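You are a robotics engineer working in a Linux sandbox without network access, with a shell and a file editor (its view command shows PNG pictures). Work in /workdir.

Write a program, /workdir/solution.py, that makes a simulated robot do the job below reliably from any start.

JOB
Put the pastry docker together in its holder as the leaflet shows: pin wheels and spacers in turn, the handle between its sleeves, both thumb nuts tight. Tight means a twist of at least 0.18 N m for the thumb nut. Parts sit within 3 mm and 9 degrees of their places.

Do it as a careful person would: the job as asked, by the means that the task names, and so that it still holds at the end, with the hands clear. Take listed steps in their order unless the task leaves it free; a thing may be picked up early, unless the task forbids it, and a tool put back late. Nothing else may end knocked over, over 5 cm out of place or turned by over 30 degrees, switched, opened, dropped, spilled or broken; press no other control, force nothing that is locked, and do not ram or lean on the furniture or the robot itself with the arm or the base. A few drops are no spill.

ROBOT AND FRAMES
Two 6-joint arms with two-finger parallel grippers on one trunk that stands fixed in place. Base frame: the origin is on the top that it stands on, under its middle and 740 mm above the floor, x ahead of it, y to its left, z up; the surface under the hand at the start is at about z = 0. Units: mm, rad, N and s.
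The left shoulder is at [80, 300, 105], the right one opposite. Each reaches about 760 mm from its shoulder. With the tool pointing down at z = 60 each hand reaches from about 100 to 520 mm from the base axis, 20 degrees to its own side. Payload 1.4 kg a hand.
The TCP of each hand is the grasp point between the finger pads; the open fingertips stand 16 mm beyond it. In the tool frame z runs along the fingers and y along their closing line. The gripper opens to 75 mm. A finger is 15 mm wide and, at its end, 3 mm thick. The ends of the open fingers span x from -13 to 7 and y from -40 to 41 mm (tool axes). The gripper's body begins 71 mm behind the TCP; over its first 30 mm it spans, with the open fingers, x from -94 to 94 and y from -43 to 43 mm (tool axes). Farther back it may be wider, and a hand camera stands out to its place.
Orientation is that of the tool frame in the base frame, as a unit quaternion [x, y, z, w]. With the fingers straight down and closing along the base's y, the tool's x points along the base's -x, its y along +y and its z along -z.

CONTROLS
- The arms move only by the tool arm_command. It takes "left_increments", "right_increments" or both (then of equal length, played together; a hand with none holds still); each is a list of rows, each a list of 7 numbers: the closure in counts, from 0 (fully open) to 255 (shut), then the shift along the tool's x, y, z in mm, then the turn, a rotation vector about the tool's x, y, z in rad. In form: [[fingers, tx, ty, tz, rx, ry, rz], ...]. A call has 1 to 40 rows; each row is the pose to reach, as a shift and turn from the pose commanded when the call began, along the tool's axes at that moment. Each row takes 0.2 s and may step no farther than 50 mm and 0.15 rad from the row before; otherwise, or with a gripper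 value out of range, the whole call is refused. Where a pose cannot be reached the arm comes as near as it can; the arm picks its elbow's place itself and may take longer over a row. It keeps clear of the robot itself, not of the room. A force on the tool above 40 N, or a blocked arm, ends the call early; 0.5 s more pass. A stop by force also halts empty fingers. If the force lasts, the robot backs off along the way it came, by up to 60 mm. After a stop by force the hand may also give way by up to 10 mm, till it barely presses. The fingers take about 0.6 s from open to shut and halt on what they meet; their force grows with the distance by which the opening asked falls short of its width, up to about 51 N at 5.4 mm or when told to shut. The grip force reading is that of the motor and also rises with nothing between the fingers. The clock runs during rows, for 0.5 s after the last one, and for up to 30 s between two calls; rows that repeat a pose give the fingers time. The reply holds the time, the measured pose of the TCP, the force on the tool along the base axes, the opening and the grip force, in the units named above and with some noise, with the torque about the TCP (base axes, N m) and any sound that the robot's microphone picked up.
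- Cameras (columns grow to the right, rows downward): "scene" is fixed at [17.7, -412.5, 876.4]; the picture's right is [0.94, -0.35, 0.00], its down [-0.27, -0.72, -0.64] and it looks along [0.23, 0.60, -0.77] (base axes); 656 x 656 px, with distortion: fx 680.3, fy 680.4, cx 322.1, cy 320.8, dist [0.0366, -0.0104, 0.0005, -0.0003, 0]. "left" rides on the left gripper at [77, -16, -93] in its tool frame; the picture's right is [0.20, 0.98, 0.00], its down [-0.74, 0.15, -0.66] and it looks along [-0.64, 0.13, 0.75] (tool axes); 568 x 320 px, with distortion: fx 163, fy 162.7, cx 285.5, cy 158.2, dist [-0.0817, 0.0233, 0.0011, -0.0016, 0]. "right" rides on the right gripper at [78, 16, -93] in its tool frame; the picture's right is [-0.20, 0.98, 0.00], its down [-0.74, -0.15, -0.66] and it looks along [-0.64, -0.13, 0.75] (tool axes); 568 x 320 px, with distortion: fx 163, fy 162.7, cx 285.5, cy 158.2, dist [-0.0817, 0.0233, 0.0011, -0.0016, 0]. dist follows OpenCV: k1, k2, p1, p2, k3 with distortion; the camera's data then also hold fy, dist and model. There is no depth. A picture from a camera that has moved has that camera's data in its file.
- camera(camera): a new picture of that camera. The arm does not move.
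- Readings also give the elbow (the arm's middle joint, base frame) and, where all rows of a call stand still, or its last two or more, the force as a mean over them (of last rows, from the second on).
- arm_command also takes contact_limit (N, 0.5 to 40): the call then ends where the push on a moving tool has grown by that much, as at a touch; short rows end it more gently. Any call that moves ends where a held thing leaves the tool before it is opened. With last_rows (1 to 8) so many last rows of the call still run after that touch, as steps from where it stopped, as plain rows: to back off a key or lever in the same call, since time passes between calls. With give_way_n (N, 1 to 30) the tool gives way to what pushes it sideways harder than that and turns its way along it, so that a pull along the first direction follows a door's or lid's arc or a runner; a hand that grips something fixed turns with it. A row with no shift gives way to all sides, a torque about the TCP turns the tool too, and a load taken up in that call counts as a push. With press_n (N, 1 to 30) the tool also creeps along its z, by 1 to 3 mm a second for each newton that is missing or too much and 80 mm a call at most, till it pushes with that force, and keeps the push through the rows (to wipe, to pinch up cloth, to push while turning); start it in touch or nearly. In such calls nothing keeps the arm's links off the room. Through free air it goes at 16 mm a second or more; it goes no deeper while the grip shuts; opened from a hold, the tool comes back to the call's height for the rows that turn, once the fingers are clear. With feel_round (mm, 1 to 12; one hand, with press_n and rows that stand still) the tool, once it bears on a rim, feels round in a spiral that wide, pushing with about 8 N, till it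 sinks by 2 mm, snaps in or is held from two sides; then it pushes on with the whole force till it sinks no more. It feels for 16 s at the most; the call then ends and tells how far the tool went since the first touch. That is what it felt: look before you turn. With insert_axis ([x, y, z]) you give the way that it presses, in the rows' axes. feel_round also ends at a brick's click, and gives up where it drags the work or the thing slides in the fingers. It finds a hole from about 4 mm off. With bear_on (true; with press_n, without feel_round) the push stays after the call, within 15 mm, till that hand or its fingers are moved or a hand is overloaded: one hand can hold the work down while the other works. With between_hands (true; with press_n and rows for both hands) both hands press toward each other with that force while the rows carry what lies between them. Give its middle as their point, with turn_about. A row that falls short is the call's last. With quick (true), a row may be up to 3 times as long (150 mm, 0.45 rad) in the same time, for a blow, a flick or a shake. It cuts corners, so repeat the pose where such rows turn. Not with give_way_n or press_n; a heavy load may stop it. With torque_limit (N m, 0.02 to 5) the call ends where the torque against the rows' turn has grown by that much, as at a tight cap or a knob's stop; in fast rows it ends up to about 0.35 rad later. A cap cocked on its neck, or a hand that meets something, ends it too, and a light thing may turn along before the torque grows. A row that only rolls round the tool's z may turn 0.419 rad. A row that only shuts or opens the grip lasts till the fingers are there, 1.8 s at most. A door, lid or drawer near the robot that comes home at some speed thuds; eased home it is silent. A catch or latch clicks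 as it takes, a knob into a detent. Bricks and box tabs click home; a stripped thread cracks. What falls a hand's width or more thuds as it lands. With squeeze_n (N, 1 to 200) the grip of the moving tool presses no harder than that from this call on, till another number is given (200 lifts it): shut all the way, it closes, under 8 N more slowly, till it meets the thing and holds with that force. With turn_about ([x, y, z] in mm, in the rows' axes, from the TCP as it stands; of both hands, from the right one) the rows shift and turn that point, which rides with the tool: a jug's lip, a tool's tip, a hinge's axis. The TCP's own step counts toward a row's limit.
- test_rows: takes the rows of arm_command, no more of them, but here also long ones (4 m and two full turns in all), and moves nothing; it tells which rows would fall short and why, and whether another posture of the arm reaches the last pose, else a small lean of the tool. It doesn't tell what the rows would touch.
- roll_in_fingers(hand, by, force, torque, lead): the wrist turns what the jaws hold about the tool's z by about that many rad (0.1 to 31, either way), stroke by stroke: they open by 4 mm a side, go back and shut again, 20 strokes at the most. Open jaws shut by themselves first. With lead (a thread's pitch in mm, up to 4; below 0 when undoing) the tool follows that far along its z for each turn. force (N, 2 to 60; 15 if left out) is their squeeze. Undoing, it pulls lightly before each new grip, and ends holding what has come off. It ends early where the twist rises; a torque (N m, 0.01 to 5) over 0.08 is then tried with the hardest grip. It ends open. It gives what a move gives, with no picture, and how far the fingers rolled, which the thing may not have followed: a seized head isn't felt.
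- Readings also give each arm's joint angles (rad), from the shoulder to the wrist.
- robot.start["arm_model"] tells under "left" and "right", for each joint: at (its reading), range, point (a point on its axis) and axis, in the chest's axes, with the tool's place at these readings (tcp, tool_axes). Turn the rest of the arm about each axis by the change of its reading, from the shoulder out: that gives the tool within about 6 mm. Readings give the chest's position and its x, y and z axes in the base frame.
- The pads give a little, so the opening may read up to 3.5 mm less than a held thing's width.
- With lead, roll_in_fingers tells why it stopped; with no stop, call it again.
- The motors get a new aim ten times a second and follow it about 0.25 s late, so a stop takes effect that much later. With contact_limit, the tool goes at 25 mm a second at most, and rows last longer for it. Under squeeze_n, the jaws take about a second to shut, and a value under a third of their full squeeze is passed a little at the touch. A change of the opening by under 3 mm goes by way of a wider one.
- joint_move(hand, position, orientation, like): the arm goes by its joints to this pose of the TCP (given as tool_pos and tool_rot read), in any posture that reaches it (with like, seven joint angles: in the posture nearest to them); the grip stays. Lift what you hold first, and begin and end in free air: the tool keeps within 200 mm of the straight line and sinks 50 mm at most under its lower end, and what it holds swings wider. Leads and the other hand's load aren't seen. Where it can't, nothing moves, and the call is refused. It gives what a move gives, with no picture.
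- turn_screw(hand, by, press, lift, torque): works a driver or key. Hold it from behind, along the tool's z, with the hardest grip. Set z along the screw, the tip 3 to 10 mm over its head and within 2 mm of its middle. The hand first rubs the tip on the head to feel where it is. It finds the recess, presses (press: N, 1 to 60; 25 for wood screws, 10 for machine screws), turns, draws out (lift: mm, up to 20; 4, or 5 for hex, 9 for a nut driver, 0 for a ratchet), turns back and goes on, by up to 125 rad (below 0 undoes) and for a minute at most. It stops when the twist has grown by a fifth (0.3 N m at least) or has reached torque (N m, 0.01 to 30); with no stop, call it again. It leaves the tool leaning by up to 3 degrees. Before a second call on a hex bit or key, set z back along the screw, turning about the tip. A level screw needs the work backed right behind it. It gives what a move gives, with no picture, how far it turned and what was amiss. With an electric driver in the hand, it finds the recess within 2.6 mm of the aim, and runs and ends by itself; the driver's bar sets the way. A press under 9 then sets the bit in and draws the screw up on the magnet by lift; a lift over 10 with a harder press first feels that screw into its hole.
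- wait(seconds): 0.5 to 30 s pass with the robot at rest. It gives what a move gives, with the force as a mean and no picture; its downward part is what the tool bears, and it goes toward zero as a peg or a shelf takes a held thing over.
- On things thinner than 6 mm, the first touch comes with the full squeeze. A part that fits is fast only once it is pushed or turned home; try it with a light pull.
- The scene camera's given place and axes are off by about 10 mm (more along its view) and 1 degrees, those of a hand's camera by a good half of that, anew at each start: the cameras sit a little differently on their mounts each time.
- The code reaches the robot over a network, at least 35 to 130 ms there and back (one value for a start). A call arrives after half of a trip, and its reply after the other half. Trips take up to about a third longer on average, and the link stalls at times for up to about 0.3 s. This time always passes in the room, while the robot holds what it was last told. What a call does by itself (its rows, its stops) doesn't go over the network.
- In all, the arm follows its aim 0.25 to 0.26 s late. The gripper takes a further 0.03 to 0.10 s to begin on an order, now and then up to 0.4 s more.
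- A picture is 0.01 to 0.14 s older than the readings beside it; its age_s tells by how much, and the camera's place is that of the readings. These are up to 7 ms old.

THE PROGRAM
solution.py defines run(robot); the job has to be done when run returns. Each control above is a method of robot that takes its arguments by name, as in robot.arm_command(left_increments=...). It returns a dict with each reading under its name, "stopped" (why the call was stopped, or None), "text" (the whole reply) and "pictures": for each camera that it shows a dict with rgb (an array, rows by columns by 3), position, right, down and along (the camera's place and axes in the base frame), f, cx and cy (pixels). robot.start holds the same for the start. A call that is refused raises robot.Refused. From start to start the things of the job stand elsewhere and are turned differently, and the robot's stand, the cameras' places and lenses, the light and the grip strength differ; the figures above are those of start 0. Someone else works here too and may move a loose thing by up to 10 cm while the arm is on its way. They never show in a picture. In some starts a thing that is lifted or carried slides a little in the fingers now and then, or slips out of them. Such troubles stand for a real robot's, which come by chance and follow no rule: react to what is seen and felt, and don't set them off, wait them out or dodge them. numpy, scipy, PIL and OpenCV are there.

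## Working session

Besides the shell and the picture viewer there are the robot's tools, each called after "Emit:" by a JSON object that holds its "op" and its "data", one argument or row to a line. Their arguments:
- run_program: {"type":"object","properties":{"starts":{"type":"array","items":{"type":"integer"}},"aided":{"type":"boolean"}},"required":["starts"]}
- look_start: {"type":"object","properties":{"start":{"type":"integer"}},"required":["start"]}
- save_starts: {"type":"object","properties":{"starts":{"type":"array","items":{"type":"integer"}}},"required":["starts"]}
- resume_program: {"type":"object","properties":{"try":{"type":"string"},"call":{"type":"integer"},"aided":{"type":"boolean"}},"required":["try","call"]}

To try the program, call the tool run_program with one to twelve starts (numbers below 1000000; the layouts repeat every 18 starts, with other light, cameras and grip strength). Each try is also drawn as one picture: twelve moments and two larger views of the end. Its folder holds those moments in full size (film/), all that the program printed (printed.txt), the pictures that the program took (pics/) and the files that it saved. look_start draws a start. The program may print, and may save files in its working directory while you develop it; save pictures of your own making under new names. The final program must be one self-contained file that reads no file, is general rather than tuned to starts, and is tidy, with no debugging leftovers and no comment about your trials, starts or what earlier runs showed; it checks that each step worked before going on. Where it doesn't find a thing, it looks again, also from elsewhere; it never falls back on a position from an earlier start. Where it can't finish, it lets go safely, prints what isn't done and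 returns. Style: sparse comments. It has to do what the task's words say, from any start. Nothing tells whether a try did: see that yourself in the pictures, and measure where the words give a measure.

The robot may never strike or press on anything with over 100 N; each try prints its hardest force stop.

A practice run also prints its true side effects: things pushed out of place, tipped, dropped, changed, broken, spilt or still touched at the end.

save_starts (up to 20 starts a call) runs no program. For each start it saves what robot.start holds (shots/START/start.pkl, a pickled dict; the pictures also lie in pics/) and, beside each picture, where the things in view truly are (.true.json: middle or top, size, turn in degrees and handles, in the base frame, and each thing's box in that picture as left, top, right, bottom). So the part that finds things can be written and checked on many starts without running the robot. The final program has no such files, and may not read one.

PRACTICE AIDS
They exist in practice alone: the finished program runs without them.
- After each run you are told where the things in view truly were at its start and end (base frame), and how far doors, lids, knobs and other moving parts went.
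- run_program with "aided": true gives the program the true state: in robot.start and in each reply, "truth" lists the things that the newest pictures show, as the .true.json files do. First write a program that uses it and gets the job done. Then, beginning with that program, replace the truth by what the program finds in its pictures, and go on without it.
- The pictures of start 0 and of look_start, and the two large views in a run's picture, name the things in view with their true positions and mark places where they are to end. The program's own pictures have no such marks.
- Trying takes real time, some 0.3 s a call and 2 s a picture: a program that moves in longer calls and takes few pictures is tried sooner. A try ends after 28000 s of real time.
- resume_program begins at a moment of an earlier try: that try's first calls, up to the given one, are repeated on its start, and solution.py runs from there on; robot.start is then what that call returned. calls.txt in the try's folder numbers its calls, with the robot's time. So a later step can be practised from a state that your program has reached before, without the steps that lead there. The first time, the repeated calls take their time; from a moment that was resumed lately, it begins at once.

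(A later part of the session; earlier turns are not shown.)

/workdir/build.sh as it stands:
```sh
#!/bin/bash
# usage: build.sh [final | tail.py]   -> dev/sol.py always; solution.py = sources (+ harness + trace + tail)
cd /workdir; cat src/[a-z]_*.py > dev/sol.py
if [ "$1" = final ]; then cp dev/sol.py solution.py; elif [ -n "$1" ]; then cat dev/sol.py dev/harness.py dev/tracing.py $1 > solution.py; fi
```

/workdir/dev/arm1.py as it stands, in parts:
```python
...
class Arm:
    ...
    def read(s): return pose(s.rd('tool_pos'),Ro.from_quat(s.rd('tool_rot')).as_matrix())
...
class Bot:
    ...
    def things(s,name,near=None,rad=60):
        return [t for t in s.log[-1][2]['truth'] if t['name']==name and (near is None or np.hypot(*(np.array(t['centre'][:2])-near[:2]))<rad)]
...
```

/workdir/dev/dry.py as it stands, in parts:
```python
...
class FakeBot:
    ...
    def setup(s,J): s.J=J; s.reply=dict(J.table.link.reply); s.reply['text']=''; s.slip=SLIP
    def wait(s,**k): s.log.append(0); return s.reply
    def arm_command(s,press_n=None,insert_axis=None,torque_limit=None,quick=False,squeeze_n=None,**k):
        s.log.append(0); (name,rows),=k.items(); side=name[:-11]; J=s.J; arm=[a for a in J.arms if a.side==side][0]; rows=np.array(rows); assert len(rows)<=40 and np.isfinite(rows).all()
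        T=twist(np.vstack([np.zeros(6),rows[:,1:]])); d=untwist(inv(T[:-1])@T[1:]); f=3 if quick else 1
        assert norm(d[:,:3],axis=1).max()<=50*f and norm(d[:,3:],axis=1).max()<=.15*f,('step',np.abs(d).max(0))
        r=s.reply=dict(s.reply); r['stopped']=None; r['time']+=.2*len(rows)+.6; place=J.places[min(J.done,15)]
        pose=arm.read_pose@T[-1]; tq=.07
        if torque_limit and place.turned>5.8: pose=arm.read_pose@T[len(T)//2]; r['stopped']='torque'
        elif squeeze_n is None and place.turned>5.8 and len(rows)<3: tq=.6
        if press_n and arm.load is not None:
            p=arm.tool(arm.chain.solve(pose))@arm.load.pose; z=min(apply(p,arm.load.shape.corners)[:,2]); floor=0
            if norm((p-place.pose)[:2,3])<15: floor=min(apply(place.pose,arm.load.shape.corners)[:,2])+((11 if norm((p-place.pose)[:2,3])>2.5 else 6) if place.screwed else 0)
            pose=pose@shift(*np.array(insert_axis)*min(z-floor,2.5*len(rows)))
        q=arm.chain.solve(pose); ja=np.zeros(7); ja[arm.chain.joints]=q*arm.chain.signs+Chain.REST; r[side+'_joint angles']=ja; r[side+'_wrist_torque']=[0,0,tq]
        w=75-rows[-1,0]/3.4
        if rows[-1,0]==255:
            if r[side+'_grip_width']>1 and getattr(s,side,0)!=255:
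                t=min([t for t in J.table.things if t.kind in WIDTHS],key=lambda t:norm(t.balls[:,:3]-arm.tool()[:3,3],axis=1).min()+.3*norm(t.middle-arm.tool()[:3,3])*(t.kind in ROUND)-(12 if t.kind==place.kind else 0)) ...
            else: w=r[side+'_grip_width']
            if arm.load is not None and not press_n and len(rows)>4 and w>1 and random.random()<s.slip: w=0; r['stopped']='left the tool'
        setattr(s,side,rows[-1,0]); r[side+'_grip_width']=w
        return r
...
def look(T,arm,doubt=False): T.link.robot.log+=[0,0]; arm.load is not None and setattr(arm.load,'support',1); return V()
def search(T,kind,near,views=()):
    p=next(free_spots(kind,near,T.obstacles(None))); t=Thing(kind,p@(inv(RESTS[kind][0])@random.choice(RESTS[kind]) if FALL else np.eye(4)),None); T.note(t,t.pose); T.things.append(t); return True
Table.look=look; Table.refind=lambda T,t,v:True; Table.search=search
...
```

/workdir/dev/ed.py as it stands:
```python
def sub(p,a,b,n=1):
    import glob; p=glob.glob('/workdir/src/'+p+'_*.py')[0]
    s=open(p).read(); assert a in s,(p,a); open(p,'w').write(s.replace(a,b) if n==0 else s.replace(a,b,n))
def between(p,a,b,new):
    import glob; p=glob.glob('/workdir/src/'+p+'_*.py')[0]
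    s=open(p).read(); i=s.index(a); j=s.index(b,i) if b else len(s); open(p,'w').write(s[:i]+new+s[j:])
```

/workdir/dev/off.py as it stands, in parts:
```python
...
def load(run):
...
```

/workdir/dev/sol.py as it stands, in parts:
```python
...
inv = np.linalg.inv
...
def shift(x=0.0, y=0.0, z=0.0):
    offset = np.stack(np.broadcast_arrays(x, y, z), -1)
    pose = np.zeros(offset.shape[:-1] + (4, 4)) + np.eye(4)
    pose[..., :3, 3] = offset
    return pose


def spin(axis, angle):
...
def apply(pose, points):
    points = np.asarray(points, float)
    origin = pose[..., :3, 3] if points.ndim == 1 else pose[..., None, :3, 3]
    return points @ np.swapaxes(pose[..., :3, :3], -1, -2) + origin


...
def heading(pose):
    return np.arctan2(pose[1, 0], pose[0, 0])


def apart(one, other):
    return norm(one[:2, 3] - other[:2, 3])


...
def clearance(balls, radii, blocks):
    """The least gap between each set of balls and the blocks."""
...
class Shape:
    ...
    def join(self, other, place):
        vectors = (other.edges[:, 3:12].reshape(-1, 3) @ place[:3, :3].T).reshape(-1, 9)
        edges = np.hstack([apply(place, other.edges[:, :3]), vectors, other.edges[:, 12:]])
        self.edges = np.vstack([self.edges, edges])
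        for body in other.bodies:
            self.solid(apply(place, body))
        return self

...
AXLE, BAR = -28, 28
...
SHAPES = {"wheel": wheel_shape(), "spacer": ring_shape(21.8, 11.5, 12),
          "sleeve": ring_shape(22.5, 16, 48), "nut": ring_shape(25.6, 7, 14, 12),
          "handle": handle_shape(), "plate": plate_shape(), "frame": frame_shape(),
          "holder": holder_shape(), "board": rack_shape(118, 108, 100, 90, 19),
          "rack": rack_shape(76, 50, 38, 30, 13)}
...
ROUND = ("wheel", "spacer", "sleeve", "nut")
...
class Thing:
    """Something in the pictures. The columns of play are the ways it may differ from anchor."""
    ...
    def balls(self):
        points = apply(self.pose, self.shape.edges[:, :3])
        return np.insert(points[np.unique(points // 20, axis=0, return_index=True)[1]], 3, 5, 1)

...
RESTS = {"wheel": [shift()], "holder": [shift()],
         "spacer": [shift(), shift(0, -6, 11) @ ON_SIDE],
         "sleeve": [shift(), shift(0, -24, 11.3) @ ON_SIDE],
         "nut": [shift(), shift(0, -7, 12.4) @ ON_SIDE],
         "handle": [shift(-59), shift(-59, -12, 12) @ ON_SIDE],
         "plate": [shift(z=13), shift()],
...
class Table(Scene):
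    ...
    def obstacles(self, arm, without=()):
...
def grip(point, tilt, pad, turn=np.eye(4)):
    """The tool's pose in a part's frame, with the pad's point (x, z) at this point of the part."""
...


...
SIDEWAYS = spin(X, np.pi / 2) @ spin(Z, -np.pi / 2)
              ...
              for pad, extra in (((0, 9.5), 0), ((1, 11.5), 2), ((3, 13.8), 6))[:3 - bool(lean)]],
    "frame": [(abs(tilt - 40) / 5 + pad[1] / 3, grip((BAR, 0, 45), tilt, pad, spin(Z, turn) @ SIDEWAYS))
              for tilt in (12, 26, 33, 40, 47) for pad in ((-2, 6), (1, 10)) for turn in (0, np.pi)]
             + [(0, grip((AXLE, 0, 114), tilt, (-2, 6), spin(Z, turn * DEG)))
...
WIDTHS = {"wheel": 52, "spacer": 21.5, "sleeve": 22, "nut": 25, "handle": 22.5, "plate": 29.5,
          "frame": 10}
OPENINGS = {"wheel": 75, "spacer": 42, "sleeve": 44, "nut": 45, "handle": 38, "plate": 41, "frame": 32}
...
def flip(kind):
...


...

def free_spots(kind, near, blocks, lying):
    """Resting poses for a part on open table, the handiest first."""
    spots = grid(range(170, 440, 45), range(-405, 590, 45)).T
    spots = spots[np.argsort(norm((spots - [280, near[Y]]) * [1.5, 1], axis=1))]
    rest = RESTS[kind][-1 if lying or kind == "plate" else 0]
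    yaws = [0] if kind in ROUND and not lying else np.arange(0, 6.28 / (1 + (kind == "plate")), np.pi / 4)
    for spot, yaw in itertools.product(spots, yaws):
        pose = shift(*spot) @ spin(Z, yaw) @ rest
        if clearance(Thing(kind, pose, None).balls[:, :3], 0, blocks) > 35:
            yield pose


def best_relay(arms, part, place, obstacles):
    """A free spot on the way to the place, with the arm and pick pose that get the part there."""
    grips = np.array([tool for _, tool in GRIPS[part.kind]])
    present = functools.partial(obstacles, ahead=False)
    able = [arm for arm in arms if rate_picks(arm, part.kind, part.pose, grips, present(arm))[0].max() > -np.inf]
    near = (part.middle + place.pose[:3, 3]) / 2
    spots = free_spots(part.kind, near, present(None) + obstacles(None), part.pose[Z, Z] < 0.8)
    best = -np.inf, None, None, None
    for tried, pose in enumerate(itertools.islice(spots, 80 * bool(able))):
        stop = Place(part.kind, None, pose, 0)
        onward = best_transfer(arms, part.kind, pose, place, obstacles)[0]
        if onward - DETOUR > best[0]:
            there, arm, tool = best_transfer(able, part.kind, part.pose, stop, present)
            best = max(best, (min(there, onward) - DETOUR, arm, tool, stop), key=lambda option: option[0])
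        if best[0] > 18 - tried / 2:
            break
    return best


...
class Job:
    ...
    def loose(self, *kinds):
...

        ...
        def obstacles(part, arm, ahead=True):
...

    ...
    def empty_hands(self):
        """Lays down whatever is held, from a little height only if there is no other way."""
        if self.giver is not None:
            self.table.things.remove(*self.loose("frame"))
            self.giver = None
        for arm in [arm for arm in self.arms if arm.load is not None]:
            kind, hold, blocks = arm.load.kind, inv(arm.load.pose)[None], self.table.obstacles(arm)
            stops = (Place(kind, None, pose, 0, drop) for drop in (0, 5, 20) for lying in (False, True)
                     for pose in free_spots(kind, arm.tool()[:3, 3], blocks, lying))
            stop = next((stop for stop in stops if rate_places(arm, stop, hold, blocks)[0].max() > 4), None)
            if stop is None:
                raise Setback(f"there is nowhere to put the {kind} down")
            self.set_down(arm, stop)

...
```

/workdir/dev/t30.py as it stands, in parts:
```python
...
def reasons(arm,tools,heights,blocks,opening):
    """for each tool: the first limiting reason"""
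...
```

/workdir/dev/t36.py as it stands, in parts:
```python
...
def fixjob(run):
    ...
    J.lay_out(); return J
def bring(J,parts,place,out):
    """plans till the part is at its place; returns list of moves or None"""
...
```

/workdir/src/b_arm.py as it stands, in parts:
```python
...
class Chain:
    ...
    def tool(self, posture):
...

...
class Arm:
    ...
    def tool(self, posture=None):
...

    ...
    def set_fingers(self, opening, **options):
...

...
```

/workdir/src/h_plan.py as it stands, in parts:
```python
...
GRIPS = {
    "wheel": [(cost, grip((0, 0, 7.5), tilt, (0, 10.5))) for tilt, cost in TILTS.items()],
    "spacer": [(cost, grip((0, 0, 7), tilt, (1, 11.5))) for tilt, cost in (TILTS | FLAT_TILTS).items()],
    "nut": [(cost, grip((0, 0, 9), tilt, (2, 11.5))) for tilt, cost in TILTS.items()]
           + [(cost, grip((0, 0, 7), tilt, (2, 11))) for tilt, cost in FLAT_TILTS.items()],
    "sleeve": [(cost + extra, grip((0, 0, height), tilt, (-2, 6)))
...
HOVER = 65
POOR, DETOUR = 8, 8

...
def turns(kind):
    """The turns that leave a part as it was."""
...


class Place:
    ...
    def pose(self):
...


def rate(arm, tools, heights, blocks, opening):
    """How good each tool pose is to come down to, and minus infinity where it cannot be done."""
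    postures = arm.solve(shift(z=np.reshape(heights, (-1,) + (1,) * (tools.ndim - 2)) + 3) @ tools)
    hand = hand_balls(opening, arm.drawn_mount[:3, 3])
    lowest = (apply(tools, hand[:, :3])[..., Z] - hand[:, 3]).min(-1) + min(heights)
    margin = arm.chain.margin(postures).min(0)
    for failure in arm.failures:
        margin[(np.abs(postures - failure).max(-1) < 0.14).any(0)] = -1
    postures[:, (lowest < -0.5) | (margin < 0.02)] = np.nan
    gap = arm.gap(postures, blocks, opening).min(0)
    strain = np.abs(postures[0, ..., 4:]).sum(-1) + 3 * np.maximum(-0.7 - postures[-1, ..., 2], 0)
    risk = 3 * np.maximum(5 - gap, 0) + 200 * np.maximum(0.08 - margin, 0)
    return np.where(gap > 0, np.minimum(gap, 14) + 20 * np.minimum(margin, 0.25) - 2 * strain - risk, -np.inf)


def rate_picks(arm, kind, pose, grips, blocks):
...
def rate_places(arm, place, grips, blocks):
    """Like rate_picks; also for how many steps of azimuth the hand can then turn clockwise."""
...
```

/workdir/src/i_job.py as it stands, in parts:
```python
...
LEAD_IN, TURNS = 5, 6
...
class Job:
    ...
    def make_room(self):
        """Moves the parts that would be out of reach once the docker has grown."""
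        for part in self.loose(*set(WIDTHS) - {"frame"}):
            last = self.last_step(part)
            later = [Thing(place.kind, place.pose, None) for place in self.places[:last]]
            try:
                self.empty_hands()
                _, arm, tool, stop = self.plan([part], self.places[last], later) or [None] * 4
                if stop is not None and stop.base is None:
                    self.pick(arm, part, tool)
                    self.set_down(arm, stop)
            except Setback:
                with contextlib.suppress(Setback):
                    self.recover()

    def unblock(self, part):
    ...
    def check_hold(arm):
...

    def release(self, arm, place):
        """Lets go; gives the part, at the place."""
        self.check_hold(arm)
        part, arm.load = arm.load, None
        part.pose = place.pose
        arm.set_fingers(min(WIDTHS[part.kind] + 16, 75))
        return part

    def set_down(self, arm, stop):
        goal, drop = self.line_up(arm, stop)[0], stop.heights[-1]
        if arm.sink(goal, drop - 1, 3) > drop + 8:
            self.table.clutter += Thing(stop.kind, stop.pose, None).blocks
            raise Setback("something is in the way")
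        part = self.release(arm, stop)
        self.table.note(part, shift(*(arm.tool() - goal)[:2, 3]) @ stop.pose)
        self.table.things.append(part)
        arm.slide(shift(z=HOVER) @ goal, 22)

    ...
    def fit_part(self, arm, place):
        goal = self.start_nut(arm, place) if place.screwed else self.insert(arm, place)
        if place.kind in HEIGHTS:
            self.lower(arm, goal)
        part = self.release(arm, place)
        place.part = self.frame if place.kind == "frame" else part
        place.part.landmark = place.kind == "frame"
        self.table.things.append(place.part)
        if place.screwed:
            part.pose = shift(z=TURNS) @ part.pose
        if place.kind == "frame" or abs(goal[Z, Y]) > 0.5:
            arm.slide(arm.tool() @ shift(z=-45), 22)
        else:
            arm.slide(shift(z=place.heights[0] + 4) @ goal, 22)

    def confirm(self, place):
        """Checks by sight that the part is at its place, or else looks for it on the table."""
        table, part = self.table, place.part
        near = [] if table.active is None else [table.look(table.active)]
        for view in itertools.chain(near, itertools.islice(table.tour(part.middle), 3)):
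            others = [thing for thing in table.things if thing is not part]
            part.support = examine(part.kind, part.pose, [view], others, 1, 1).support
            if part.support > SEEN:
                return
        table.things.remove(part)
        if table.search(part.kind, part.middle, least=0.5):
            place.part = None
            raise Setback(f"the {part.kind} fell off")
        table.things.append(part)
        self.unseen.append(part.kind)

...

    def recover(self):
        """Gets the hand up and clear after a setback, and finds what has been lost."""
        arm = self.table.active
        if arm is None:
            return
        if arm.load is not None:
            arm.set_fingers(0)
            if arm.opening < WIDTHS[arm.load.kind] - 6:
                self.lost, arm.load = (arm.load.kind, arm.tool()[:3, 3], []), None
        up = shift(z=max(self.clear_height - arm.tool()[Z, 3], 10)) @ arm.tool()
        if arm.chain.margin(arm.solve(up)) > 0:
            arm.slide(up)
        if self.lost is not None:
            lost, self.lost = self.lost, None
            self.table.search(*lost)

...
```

```bash
cd /workdir/dev; sed -i 's/^POOR, DETOUR = 8, 8/POOR, DETOUR = 16, 8/' ../src/h_plan.py; ../build.sh; cat > t38.py <<'E'
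from t36 import *
from t30 import reasons
for run in sys.argv[1:]:
    J=fixjob(run); T=J.table; out=[]
    for place in J.places:
        if place.kind=='plate':
            part,=J.loose('plate'); print(run,'plate',part.pose[:3,3],np.degrees(heading(part.pose)),'holder',place.pose[:3,3],np.degrees(heading(place.pose)))
            costs,grips=map(np.array,zip(*GRIPS['plate']))
            for arm in T.arms:
                B=T.obstacles(arm,[part])
                for nm,pose,H,op in(('pick',part.pose,[HOVER,30,0],41),('place',place.pose,place.heights,43.5)):
                    tools=pose@turns('plate')@grips[:,None]; sc=rate(arm,tools,H,B,op)
                    for i in np.argsort(-(sc-costs[:,None]).ravel())[:3]:
                        g,w=np.unravel_index(i,sc.shape)
                        if sc[g,w]>-np.inf:
                            r=reasons(arm,tools[g,w],H,B,op)[0]; print('  ',arm.side[0],nm,g,'sc %.0f cost %.1f'%(sc[g,w],costs[g]),'gap %.0f own %.0f m %.2f'%r[1:4],*r[4:])
            break
        o=[]; m=bring(J,J.loose(place.kind),place,o)
        if place.kind=='frame': print('\n'.join(o))
E
python3 t38.py 27.19 27.23 27.35 24.8
```

```text
  frame  [335. -23.] r t26 q[ 46  19  13 -45  26  57] 10 | r t64 q[ 86   3  49 -63 -60  99] 13 st0 RELAY [260. -30.  55.] -90
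  frame  [260. -30.] l t28 q[-58   5   0 -25  16  26] 15 | l t28 q[ 23 -28  33 -18 -19 -51] 15 st0 
27.19 plate [343.  385.2  13. ] 101.37931027693452 holder [247.9 309.6 149. ] -91.7895608128075
   l pick 22 sc 9 cost 0.5 gap 7 own 60 m 0.27 [343.0, 386.0, 4.0, 0.0] [ 17.   9.  27. -32.  19.  85.] 16.0
   l pick 1 sc 10 cost 2.0 gap 9 own 60 m 0.24 [346.0, 371.0, 13.0, 0.0] [ 12.   9.  26. -31.  27.  90.] 24.0
   l pick 0 sc 8 cost 0.0 gap 7 own 60 m 0.25 [343.0, 386.0, 4.0, 0.0] [ 12.  10.  27. -31.  27.  90.] 24.0
   l place 29 sc 5 cost 9.5 gap 8 own 60 m 0.08 [249.0, 338.0, 145.0, 26.0] [  4. -35.  31. -11.  17.  85.] 24.0
   l place 51 sc 7 cost 12.0 gap 8 own 60 m 0.09 [249.0, 338.0, 145.0, 26.0] [ 17. -33.  31. -12.   3.  73.] 19.0
   l place 52 sc 8 cost 14.0 gap 9 own 60 m 0.08 [249.0, 338.0, 145.0, 26.0] [ 17. -33.  31. -12.   3.  72.] 19.0
   r place 80 sc 10 cost 13.0 gap 6 own 60 m 0.37 [249.0, 338.0, 145.0, 26.0] [ 74.  49. -50. -53.   8.  15.] 53.0
   r place 81 sc 11 cost 15.0 gap 8 own 60 m 0.36 [249.0, 338.0, 145.0, 26.0] [ 74.  49. -50. -53.   8.  15.] 53.0
   r place 84 sc 9 cost 16.0 gap 6 own 60 m 0.56 [249.0, 338.0, 145.0, 26.0] [ 75.  47. -45. -57.   3.  19.] 54.0
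  frame  [410.  78.] r t33 q[ 45  40 -17 -46  25  44] 16 | r t57 q[ 84  14  30 -53 -56 100] 14 st0 RELAY [260.  40.  55.] -90
  frame  [260.  40.] l t28 q[-53  -8  12 -33  11  19] 18 | l t28 q[ 33 -16  25 -24 -24 -61] 16 st0 
27.23 plate [392.8 377.9  13. ] 110.79548766798773 holder [274.5 371.9 149. ] -89.0969074023014
   l pick 22 sc 9 cost 0.5 gap 7 own 60 m 0.36 [388.0, 390.0, 13.0, 0.0] [ 13.  18.  15. -37. -15. -83.] 16.0
   l pick 0 sc 8 cost 0.0 gap 7 own 60 m 0.35 [393.0, 376.0, 4.0, 0.0] [ 18.  18.  16. -37. -23. -88.] 24.0
   l pick 23 sc 10 cost 2.5 gap 10 own 60 m 0.27 [393.0, 376.0, 4.0, 0.0] [ 11.  19.  13. -31.  17.  99.] 16.0
   l place 25 sc 10 cost 6.5 gap 9 own 60 m 0.22 [274.0, 400.0, 145.0, 26.0] [ 19. -22.  24. -20.  12.  71.] 20.0
   l place 3 sc 9 cost 6.0 gap 8 own 60 m 0.23 [274.0, 400.0, 145.0, 26.0] [ 12. -23.  25. -20.  22.  77.] 27.0
   l place 47 sc 11 cost 9.0 gap 10 own 60 m 0.19 [274.0, 400.0, 145.0, 26.0] [ 28. -18.  21. -18.   1.  63.] 13.0
  frame  [447. -54.] r t26 q[ 34  31  -5 -45  20  54] 16 | r t64 q[ 86   2  49 -64 -64 104] 13 st0 RELAY [260. -30.  55.] -90
  frame  [260. -30.] l t28 q[-58   6  -2 -28  11  29] 16 | l t28 q[  7 -24  31 -28 -18 -31] 17 st0 
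27.35 plate [419.6 270.9  13. ] 118.73637768007546 holder [283.5 271.8 149. ] -91.4168476452604
   l pick 23 sc 12 cost 2.5 gap 9 own 60 m 0.40 [419.0, 271.0, 5.0, 0.0] [ -3.  20.  12. -39. -15. -53.] 16.0
   l pick 1 sc 12 cost 2.0 gap 9 own 60 m 0.50 [419.0, 271.0, 5.0, 0.0] [  1.  17.  17. -45. -23. -56.] 24.0
   l pick 22 sc 10 cost 0.5 gap 7 own 60 m 0.41 [419.0, 271.0, 5.0, 0.0] [ -3.  21.  12. -40. -15. -53.] 16.0
   l place 47 sc 8 cost 9.0 gap 10 own 60 m 0.09 [284.0, 300.0, 145.0, 26.0] [  0. -20.  22. -13.   4.  93.] 13.0
   l place 27 sc 5 cost 6.5 gap 6 own 60 m 0.11 [284.0, 300.0, 145.0, 26.0] [ -6. -20.  22. -14. -17. -82.] 20.0
   l place 5 sc 4 cost 6.0 gap 7 own 60 m 0.08 [284.0, 300.0, 145.0, 26.0] [  2. -20.  22. -12. -26. -89.] 27.0
   r place 77 sc 12 cost 7.0 gap 8 own 60 m 0.56 [284.0, 300.0, 145.0, 26.0] [ 65.  44. -44. -53.  18.  19.] 52.0
   r place 78 sc 13 cost 9.0 gap 10 own 60 m 0.55 [284.0, 300.0, 145.0, 26.0] [ 65.  44. -44. -53.  18.  19.] 52.0
   r place 79 sc 16 cost 13.0 gap 12 own 60 m 0.53 [284.0, 300.0, 145.0, 26.0] [ 65.  44. -45. -52.  18.  19.] 52.0

24.8 plate [345.  -28.8  13. ] 91.59745032965014 holder [280.  -24.1 149. ] -88.75896526972542
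   l pick 44 sc 7 cost 3.0 gap 5 own 60 m 0.15 [279.0, 4.0, 119.0, 26.0] [-53.  43. -24. -26.  -3. -36.] 6.0
   l pick 45 sc 7 cost 5.0 gap 6 own 60 m 0.14 [279.0, 4.0, 119.0, 26.0] [-53.  43. -25. -25.  -3. -36.] 6.0
   l pick 4 sc 7 cost 8.0 gap 5 own 60 m 0.33 [345.0, -29.0, 4.0, 0.0] [-44.  37. -14. -35. -24. -40.] 27.0
   l place 0 sc 12 cost 0.0 gap 9 own 60 m 0.29 [279.0, 4.0, 145.0, 26.0] [-55.  16. -14. -25. -13. -32.] 24.0
   l place 11 sc 12 cost 0.5 gap 9 own 60 m 0.47 [279.0, 4.0, 145.0, 26.0] [-52.  10.  -3. -35. -19. -32.] 32.0
   l place 1 sc 13 cost 2.0 gap 10 own 60 m 0.28 [279.0, 4.0, 145.0, 26.0] [-55.  17. -14. -24. -13. -32.] 24.0
   r pick 6 sc 6 cost 8.0 gap 5 own 60 m 0.27 [345.0, -29.0, 4.0, 0.0] [ 36.  31.  -3. -31.  26.  55.] 27.0
   r pick 17 sc 5 cost 8.5 gap 5 own 60 m 0.41 [345.0, -29.0, 4.0, 0.0] [ 33.  27.   5. -39.  33.  55.] 34.0
   r pick 28 sc 5 cost 8.5 gap 5 own 60 m 0.13 [345.0, -29.0, 4.0, 0.0] [ 38.  35. -11. -24.  20.  54.] 20.0
   r place 0 sc 13 cost 0.0 gap 10 own 60 m 0.23 [279.0, 4.0, 145.0, 26.0] [ 47.   9.  -4. -21.  16.  45.] 24.0
   r place 11 sc 12 cost 0.5 gap 10 own 60 m 0.37 [279.0, 4.0, 145.0, 26.0] [ 44.   3.   4. -29.  22.  46.] 32.0
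   r place 1 sc 13 cost 2.0 gap 11 own 60 m 0.22 [279.0, 4.0, 145.0, 26.0] [ 47.   9.  -4. -21.  16.  45.] 24.0
```

```bash
cd /workdir/dev; sed -i 's/200 \* np.maximum(0.08 - margin/200 * np.maximum(0.09 - margin/' ../src/h_plan.py; ../build.sh; cat > t39.py <<'E'
from t36 import *
from t30 import reasons
for run in sys.argv[1:]:
    J=fixjob(run); T=J.table; place=J.places[0]; part,=J.loose('frame')
    print(run,'frame',part.pose[:3,3],part.pose[:3,2],part.pose[:3,0],'holder',place.pose[:3,3],np.degrees(heading(place.pose)))
    ob=lambda arm,ahead=True: T.obstacles(arm,[part])
    for f in (best_handover,best_relay):
        t=time.time(); r=f(J.arms,part,place,ob); print(f.__name__,r[0],r[3] and r[3].pose[:3,3],'%.0fs'%(time.time()-t))
    costs,grips=map(np.array,zip(*GRIPS['frame']))
    for arm in T.arms:
        B=ob(arm)
        print(arm.side,'pick',rate_picks(arm,'frame',part.pose,grips,B)[0].max(1).round()); print('  place',rate_places(arm,place,grips,B)[0].max(1).round())
E
python3 t39.py 24.8 27.26
```

```text
24.8 frame [ 262.7 -650.8   24. ] [ 0.1 -1.  -0. ] [-1.  -0.1  0. ] holder [280.  -24.1  22. ] -88.75896526972542
best_handover -inf None 0s
best_relay -inf None 0s
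left pick [-inf -inf -inf -inf -inf -inf -inf -inf -inf -inf -inf -inf -inf -inf -inf -inf -inf -inf -inf -inf -inf -inf -inf -inf -inf -inf -inf -inf -inf -inf -inf -inf -inf -inf]
  place [-inf -inf -inf -inf   8. -inf   7. -inf  13. -inf  14. -inf  14. -inf  14. -inf  14. -inf  14. -inf -inf -inf   5.  16.  18.  16.  14. -inf -inf  15.  17.  19.  18.  16.]
right pick [-inf -inf -inf -inf -inf -inf -inf -inf -inf -inf -inf -inf -inf -inf -inf -inf -inf -inf -inf -inf -inf -inf -inf -inf -inf -inf -inf -inf -inf -inf -inf -inf -inf -inf]
  place [-inf -inf -inf -inf -inf -inf -inf -inf -inf -inf  -2. -inf -inf -inf  -1. -inf -inf -inf  -3. -inf -inf -inf -inf -inf -inf -inf   0. -inf -inf -inf -inf -inf -inf  16.]
27.26 frame [ 443.5 -251.    24. ] [-0.2 -1.  -0. ] [-1.   0.2  0. ] holder [280.8 -24.8  22. ] -88.77781394401174
best_handover 19.43345088344247 [260. -30.  55.] 5s
best_relay -inf None 25s
left pick [-inf -inf -inf -inf -inf -inf -inf -inf -inf -inf -inf -inf -inf -inf -inf -inf -inf -inf -inf -inf -inf -inf -inf -inf -inf -inf -inf -inf -inf -inf -inf -inf -inf -inf]
  place [-inf -inf -inf -inf   7. -inf   7. -inf  13. -inf  13. -inf  14. -inf  14. -inf  14. -inf  14. -inf -inf -inf   4.  15.  18.  16.  13. -inf -inf  14.  17.  19.  18.  16.]
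right pick [ 14. -inf  16. -inf  13. -inf  15. -inf  12. -inf  15. -inf  12. -inf  14. -inf  12. -inf  13. -inf -inf -inf -inf -inf -inf -inf -inf -inf -inf -inf -inf -inf -inf -inf]
  place [-inf -inf -inf -inf -inf -inf -inf -inf -inf -inf  -4. -inf -inf -inf  -1. -inf -inf -inf  -3. -inf -inf -inf -inf -inf -inf -inf   0. -inf -inf -inf -inf -inf -inf  16.]
```

```bash
cd /workdir/dev; cat > /tmp/p3.py <<'E'
from ed import *
sub('h','def free_spots(kind, near, blocks, lying):','def free_spots(kind, rest, near, blocks):')
sub('h','''    rest = RESTS[kind][-1 if lying or kind == "plate" else 0]
    yaws = [0] if kind in ROUND and not lying else np.arange(0, 6.28 / (1 + (kind == "plate")), np.pi / 4)
''','''    rest = shift(z=-apply(rest, SHAPES[kind].corners)[:, Z].min()) @ rest
    yaws = [0] if Thing(kind, rest, None).upright else np.arange(0, 6.28 / (1 + (kind == "plate")), np.pi / 4)
''')
sub('h','''    spots = free_spots(part.kind, near, present(None) + obstacles(None), part.pose[Z, Z] < 0.8)
''','''    rest = max(RESTS[part.kind], key=lambda rest: rest[Z, :3] @ part.pose[Z, :3])
    spots = free_spots(part.kind, rest, near, present(None) + obstacles(None))
''')
sub('i','''for drop in (0, 5, 20) for lying in (False, True)
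                     for pose in free_spots(kind, arm.tool()[:3, 3], blocks, lying))''','''for drop in (0, 5, 20) for rest in RESTS[kind]
                     for pose in free_spots(kind, rest, arm.tool()[:3, 3], blocks))''')
E
python3 /tmp/p3.py; ../build.sh; cat > t37.py <<'E'
"""fallen parts at random spots: can they be brought to their place?"""
from t36 import *
rng=np.random.default_rng(int(sys.argv[1])); N=int(sys.argv[2]); kinds=sys.argv[3].split(','); V='-v' in sys.argv
RR='27.18 27.19 27.20 27.21 27.23 27.24 27.25 27.26 27.27 27.28 27.35'.split()
for kind in kinds:
    kind,ri=kind.split(':'); res=[]
    for n in range(N):
        J=fixjob(RR[rng.integers(len(RR))]); T=J.table
        steps=[i for i,p in enumerate(J.places) if p.kind==kind]; step=steps[rng.integers(len(steps))]
        for p in J.places[:step]:
            t=min(J.loose(p.kind),key=lambda t:apart(t.pose,p.pose)); t.pose=p.pose; t.landmark=False
        place=J.places[step]; part=min(J.loose(kind),key=lambda t:apart(t.pose,place.pose)); home=part.middle
        B=T.obstacles(None,[part])
        while True:
            xy=home[:2]+(place.pose[:2,3]-home[:2])*rng.uniform(0,.7)+rng.normal(size=2)*50
            part.pose=shift(*xy)@spin(Z,rng.uniform(0,6.28))@RESTS[kind][int(ri)] if ri!='f' else place.pose@flip('nut')
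            if ri=='f' or clearance(part.balls[:,:3],0,B)>0 and xy[0]>130: break
        at=part.middle; cl=clearance(part.balls[:,:3],0,B); t=time.time(); o=[]; m=bring(J,[part],place,o)
        res.append('X' if m is None else '%d(%.0f)'%(len(m),min(map(min,m))))
        if V or m is None: print('   ',kind,at,'clear %.0f'%cl,'holder',place.pose[:2,3],res[-1],'%.0fs'%(time.time()-t)); V and print('\n'.join(o))
    print(kind,ri,' '.join(res),flush=True)
E
(timeout 560 python3 t37.py 1 12 sleeve:1,spacer:1,nut:1,nut:f > /tmp/a.txt 2>&1 &
timeout 560 python3 t37.py 2 10 handle:1,handle:0,plate:1,wheel:0,frame:0 > /tmp/b.txt 2>&1; wait); cat /tmp/a.txt /tmp/b.txt | cut -c1-190
```

```text
/workdir/dev/t36.py:4: RuntimeWarning: invalid value encountered in cast
  q=arm.solve(tool); return '%s t%.0f q%s'%(arm.side[0],np.degrees(np.arccos(-tool[2,2])),np.degrees(q).round().astype(int))
    sleeve [386.2   4.4  11.3] clear 11 holder [290.1 -46.4] X 0s
sleeve 1 1(11) 1(15) 1(15) 1(14) 1(11) 1(17) 1(17) X 1(17) 1(17) 1(15) 1(16)
spacer 1 1(14) 1(14) 1(15) 1(17) 1(16) 1(13) 1(14) 1(17) 1(14) 1(17) 1(5) 1(17)
    nut [238.9 210.5  12.4] clear 8 holder [284.1 299.8] X 0s
nut 1 X 2(-6) 1(14) 1(14) 1(15) 2(-3) 2(15) 1(16) 2(14) 2(10) 2(11) 2(10)
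nut f 2(4) 2(8) 2(10) 2(11) 2(10) 2(8) 2(10) 2(7) 2(11) 2(11) 2(11) 2(8)
handle 1 2(14) 1(12) 1(16) 2(16) 2(15) 1(15) 1(15) 2(16) 1(14) 2(13)
handle 0 2(13) 1(13) 1(16) 1(16) 1(17) 1(16) 1(12) 1(16) 1(15) 1(15)
    plate [358.1  34.3   2.5] clear 9 holder [278.   66.6] X 0s
    plate [366.3 246.9   2.5] clear 18 holder [283.5 271.8] X 0s
plate 1 1(11) 1(10) 1(12) 1(15) 1(12) 2(5) 1(16) 1(10) X X
wheel 0 1(18) 1(19) 1(19) 1(17) 1(19) 1(19) 1(17) 1(19) 1(19) 1(19)
    frame [ 447.6 -222.8    9.6] clear 2 holder [289.4 -18.4] X 0s
    frame [ 299.4 -240.7    9.6] clear 2 holder [280.8 -24.8] X 0s
    frame [ 356.9 -152.9    9.6] clear 7 holder [289.4 -18.4] X 0s
frame 0 1(12) X 1(10) 2(2) 2(7) 2(1) X 1(14) 1(11) XTraceback (most recent call last):
  File "/tmp/p3.py", line 1, in <module>
    from ed import *
ModuleNotFoundError: No module named 'ed'
```

```bash
cd /workdir/dev; export PYTHONPATH=/workdir/dev; python3 /tmp/p3.py; ../build.sh; python3 - <<'E'
s=open('/workdir/dev/dry.py').read()
s=s.replace("    def wait(s,**k): s.log.append(0); return s.reply","    def wait(s,**k): s.log.append(0); return s.reply\n    def test_rows(s,**k): s.log.append(0); return dict(text='every row is in reach')")
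s=s.replace("squeeze_n=None,**k):","squeeze_n=None,contact_limit=None,**k):")
s=s.replace("def search(T,kind,near,views=()):\n    p=next(free_spots(kind,near,T.obstacles(None))); t=Thing(kind,p@(inv(RESTS[kind][0])@random.choice(RESTS[kind]) if FALL else np.eye(4)),None)","def search(T,kind,near,views=(),least=0):\n    import itertools; p=random.choice(list(itertools.islice(free_spots(kind,random.choice(RESTS[kind]) if FALL else RESTS[kind][0],near,T.obstacles(None)),10))); t=Thing(kind,p,None)")
open('/workdir/dev/dry.py','w').write(s)
E
(timeout 560 python3 t37.py 2 12 frame:0,frame:1 > /tmp/b.txt 2>&1 &
(timeout 270 python3 dry.py 27.19; timeout 280 python3 dry.py 27.27 0.1 fall) > /tmp/a.txt 2>&1; wait); cat /tmp/a.txt /tmp/b.txt | cut -c1-190
```

```text
Traceback (most recent call last):
  File "/workdir/dev/dry.py", line 2, in <module>
    from ck import *
  File "/workdir/dev/ck.py", line 1, in <module>
    from off import *
  File "/workdir/dev/off.py", line 3, in <module>
    from sol import *
  File "/workdir/dev/sol.py", line 7, in <module>
    import cv2
ModuleNotFoundError: No module named 'cv2'
Traceback (most recent call last):
  File "/workdir/dev/dry.py", line 2, in <module>
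    from ck import *
  File "/workdir/dev/ck.py", line 1, in <module>
    from off import *
  File "/workdir/dev/off.py", line 3, in <module>
    from sol import *
  File "/workdir/dev/sol.py", line 7, in <module>
    import cv2
ModuleNotFoundError: No module named 'cv2'
Traceback (most recent call last):
  File "/workdir/dev/t37.py", line 2, in <module>
    from t36 import *
  File "/workdir/dev/t36.py", line 1, in <module>
    from ck import *
  File "/workdir/dev/ck.py", line 1, in <module>
    from off import *
  File "/workdir/dev/off.py", line 3, in <module>
    from sol import *
  File "/workdir/dev/sol.py", line 7, in <module>
    import cv2
ModuleNotFoundError: No module named 'cv2'
```

```bash
cd /workdir/dev; grep -c "def free_spots(kind, rest" sol.py; grep -c test_rows dry.py
(timeout 560 python3 t37.py 2 12 frame:0,frame:1 > /tmp/b.txt 2>&1 &
(timeout 270 python3 dry.py 27.19; timeout 280 python3 dry.py 27.27 0.1 fall) > /tmp/a.txt 2>&1; wait); cat /tmp/a.txt /tmp/b.txt | cut -c1-190
```

```text
1
1
27.19 done 16 [563 944s] 86s

27.27 done 16 [572 869s] 51s
[99 247s] SETBACK the hand was held up: left the tool < slide<lower<fit_part<advance<mount<work<<mod
[128 281s] SETBACK the arm was held up: left the tool < travel<go<line_up<insert<fit_part<advance<mo
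[182 344s] SETBACK the hand was held up: left the tool < slide<lower<fit_part<advance<mount<work<<mo
[193 357s] SETBACK the arm was held up: left the tool < travel<go<line_up<insert<fit_part<advance<mo
    frame [ 361.7 -236.4    9.6] clear 6 holder [ 277.6 -124.1] X 0s
    frame [ 393.7 -216.7    9.6] clear 2 holder [271.  170.3] X 0s
    frame [ 401.7 -316.     9.6] clear 6 holder [ 277.6 -124.1] X 0s
    frame [ 244.5 -150.5    9.6] clear 8 holder [289.4 -18.4] X 0s
    frame [ 353.6 -138.9    9.6] clear 3 holder [278.   74.9] X 0s
    frame [ 359.  -162.     9.6] clear 3 holder [280.8 -24.8] X 0s
    frame [ 375.1 -123.9    9.6] clear 10 holder [280.4  73. ] X 0s
    frame [360.8 250.1   9.6] clear 2 holder [274.5 372. ] X 22s
frame 0 X X 1(12) X X X X 1(11) 2(7) X X 2(14)
    frame [ 356.9 -152.9    9.6] clear 8 holder [289.4 -18.4] X 0s
    frame [403.  -16.5   9.6] clear 1 holder [278.   74.9] X 0s
    frame [ 332.3 -187.4    9.6] clear 0 holder [289.4 -18.4] X 0s
    frame [349.9  71.4   9.6] clear 10 holder [283.5 271.9] X 0s
    frame [323.5 268.    9.6] clear 11 holder [274.5 372. ] X 0s
    frame [388.   14.3   9.6] clear 6 holder [285.  172.3] X 0s
frame 1 2(13) X 2(10) 2(13) X 2(-inf) X X X 3(-1) X 2(14)
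```

```bash
cd /workdir/dev; python3 - <<'E'
from ed import *
sub('h','''    "frame": [(abs(tilt - 40) / 5 + pad[1] / 3, grip((BAR, 0, 45), tilt, pad, spin(Z, turn) @ SIDEWAYS))
              for tilt in (12, 26, 33, 40, 47) for pad in ((-2, 6), (1, 10)) for turn in (0, np.pi)]''','''    "frame": [(abs(tilt - 40) / 5 + pad[1] / 3 + extra,
               grip((BAR, 0, height), tilt, pad, spin(Z, turn) @ SIDEWAYS))
              for tilt in (12, 26, 33, 40, 47) for pad in ((-2, 6), (1, 10)) for turn in (0, np.pi)
              for height, extra in ((45, 0), (80, 10))]''')
between('i','    def release(','    def set_down','''    def release(self, arm):
        self.check_hold(arm)
        part, arm.load = arm.load, None
        arm.set_fingers(min(WIDTHS[part.kind] + 16, 75))
        return part

''')
sub('i','part = self.release(arm, stop)','part = self.release(arm)')
between('i','''        part = self.release(arm, place)
''','''        if place.kind == "frame" or''','''        self.enter(self.release(arm), place)
''')
sub('i','''    def confirm(''','''    def enter(self, part, place):
        """Counts a part as being at its place, till a look says otherwise."""
        part.pose, part.landmark = shift(z=TURNS * place.screwed) @ place.pose, False
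        place.part = self.frame if place.kind == "frame" else part
        self.table.things.append(place.part)

    def confirm(''')
between('i','    def recover(','''        up = shift(z=max(self.clear''','''    def recover(self, place=None):
        """Gets the hand up and clear after a setback, and finds what has been lost."""
        arm = self.table.active
        if arm is None:
            return
        if arm.load is not None:
            arm.set_fingers(0)
            if arm.opening < WIDTHS[arm.load.kind] - 6:
                part, arm.load = arm.load, None
                arm.set_fingers(OPENINGS[part.kind])
                if place and place.kind == part.kind and apart(arm.tool() @ part.pose, place.pose) < 10:
                    self.enter(part, place)
                else:
                    self.lost = part.kind, arm.tool()[:3, 3], []
''')
sub('i','''                    self.recover()
                    if len''','''                    self.recover(place)
                    if len''')
E
cd ..; sed -i 's/^wrap(Job, .set_down.*/&\nwrap(Job, "unblock", lambda J, p: say("unblock", p.kind))\nwrap(Job, "enter", lambda J, p, pl: say("  enter", p.kind))/' dev/tracing.py; ./build.sh dev/r2.py; cd dev; timeout 280 python3 dry.py 27.27 0.1 fall; sed -n '/def fit_part/,/def confirm/p' ../src/i_job.py
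```

```text
27.27 done 16 [511 790s] 52s
[99 247s] SETBACK the hand was held up: left the tool < slide<lower<fit_part<advance<mount<work<<mod
[113 262s] SETBACK the arm was held up: left the tool < travel<go<line_up<insert<fit_part<advance<mo
[152 309s] SETBACK the hand was held up: left the tool < slide<lower<fit_part<advance<mount<work<<mo
[225 386s] SETBACK the hand was held up: left the tool < slide<lower<fit_part<advance<mount<work<<mo
[240 405s] SETBACK the arm was held up: left the tool < travel<go<line_up<insert<fit_part<advance<mo
    def fit_part(self, arm, place):
        goal = self.start_nut(arm, place) if place.screwed else self.insert(arm, place)
        if place.kind in HEIGHTS:
            self.lower(arm, goal)
        self.enter(self.release(arm), place)
        if place.kind == "frame" or abs(goal[Z, Y]) > 0.5:
            arm.slide(arm.tool() @ shift(z=-45), 22)
        else:
            arm.slide(shift(z=place.heights[0] + 4) @ goal, 22)

    def enter(self, part, place):
        """Counts a part as being at its place, till a look says otherwise."""
        part.pose, part.landmark = shift(z=TURNS * place.screwed) @ place.pose, False
        place.part = self.frame if place.kind == "frame" else part
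        self.table.things.append(place.part)

    def confirm(self, place):
```

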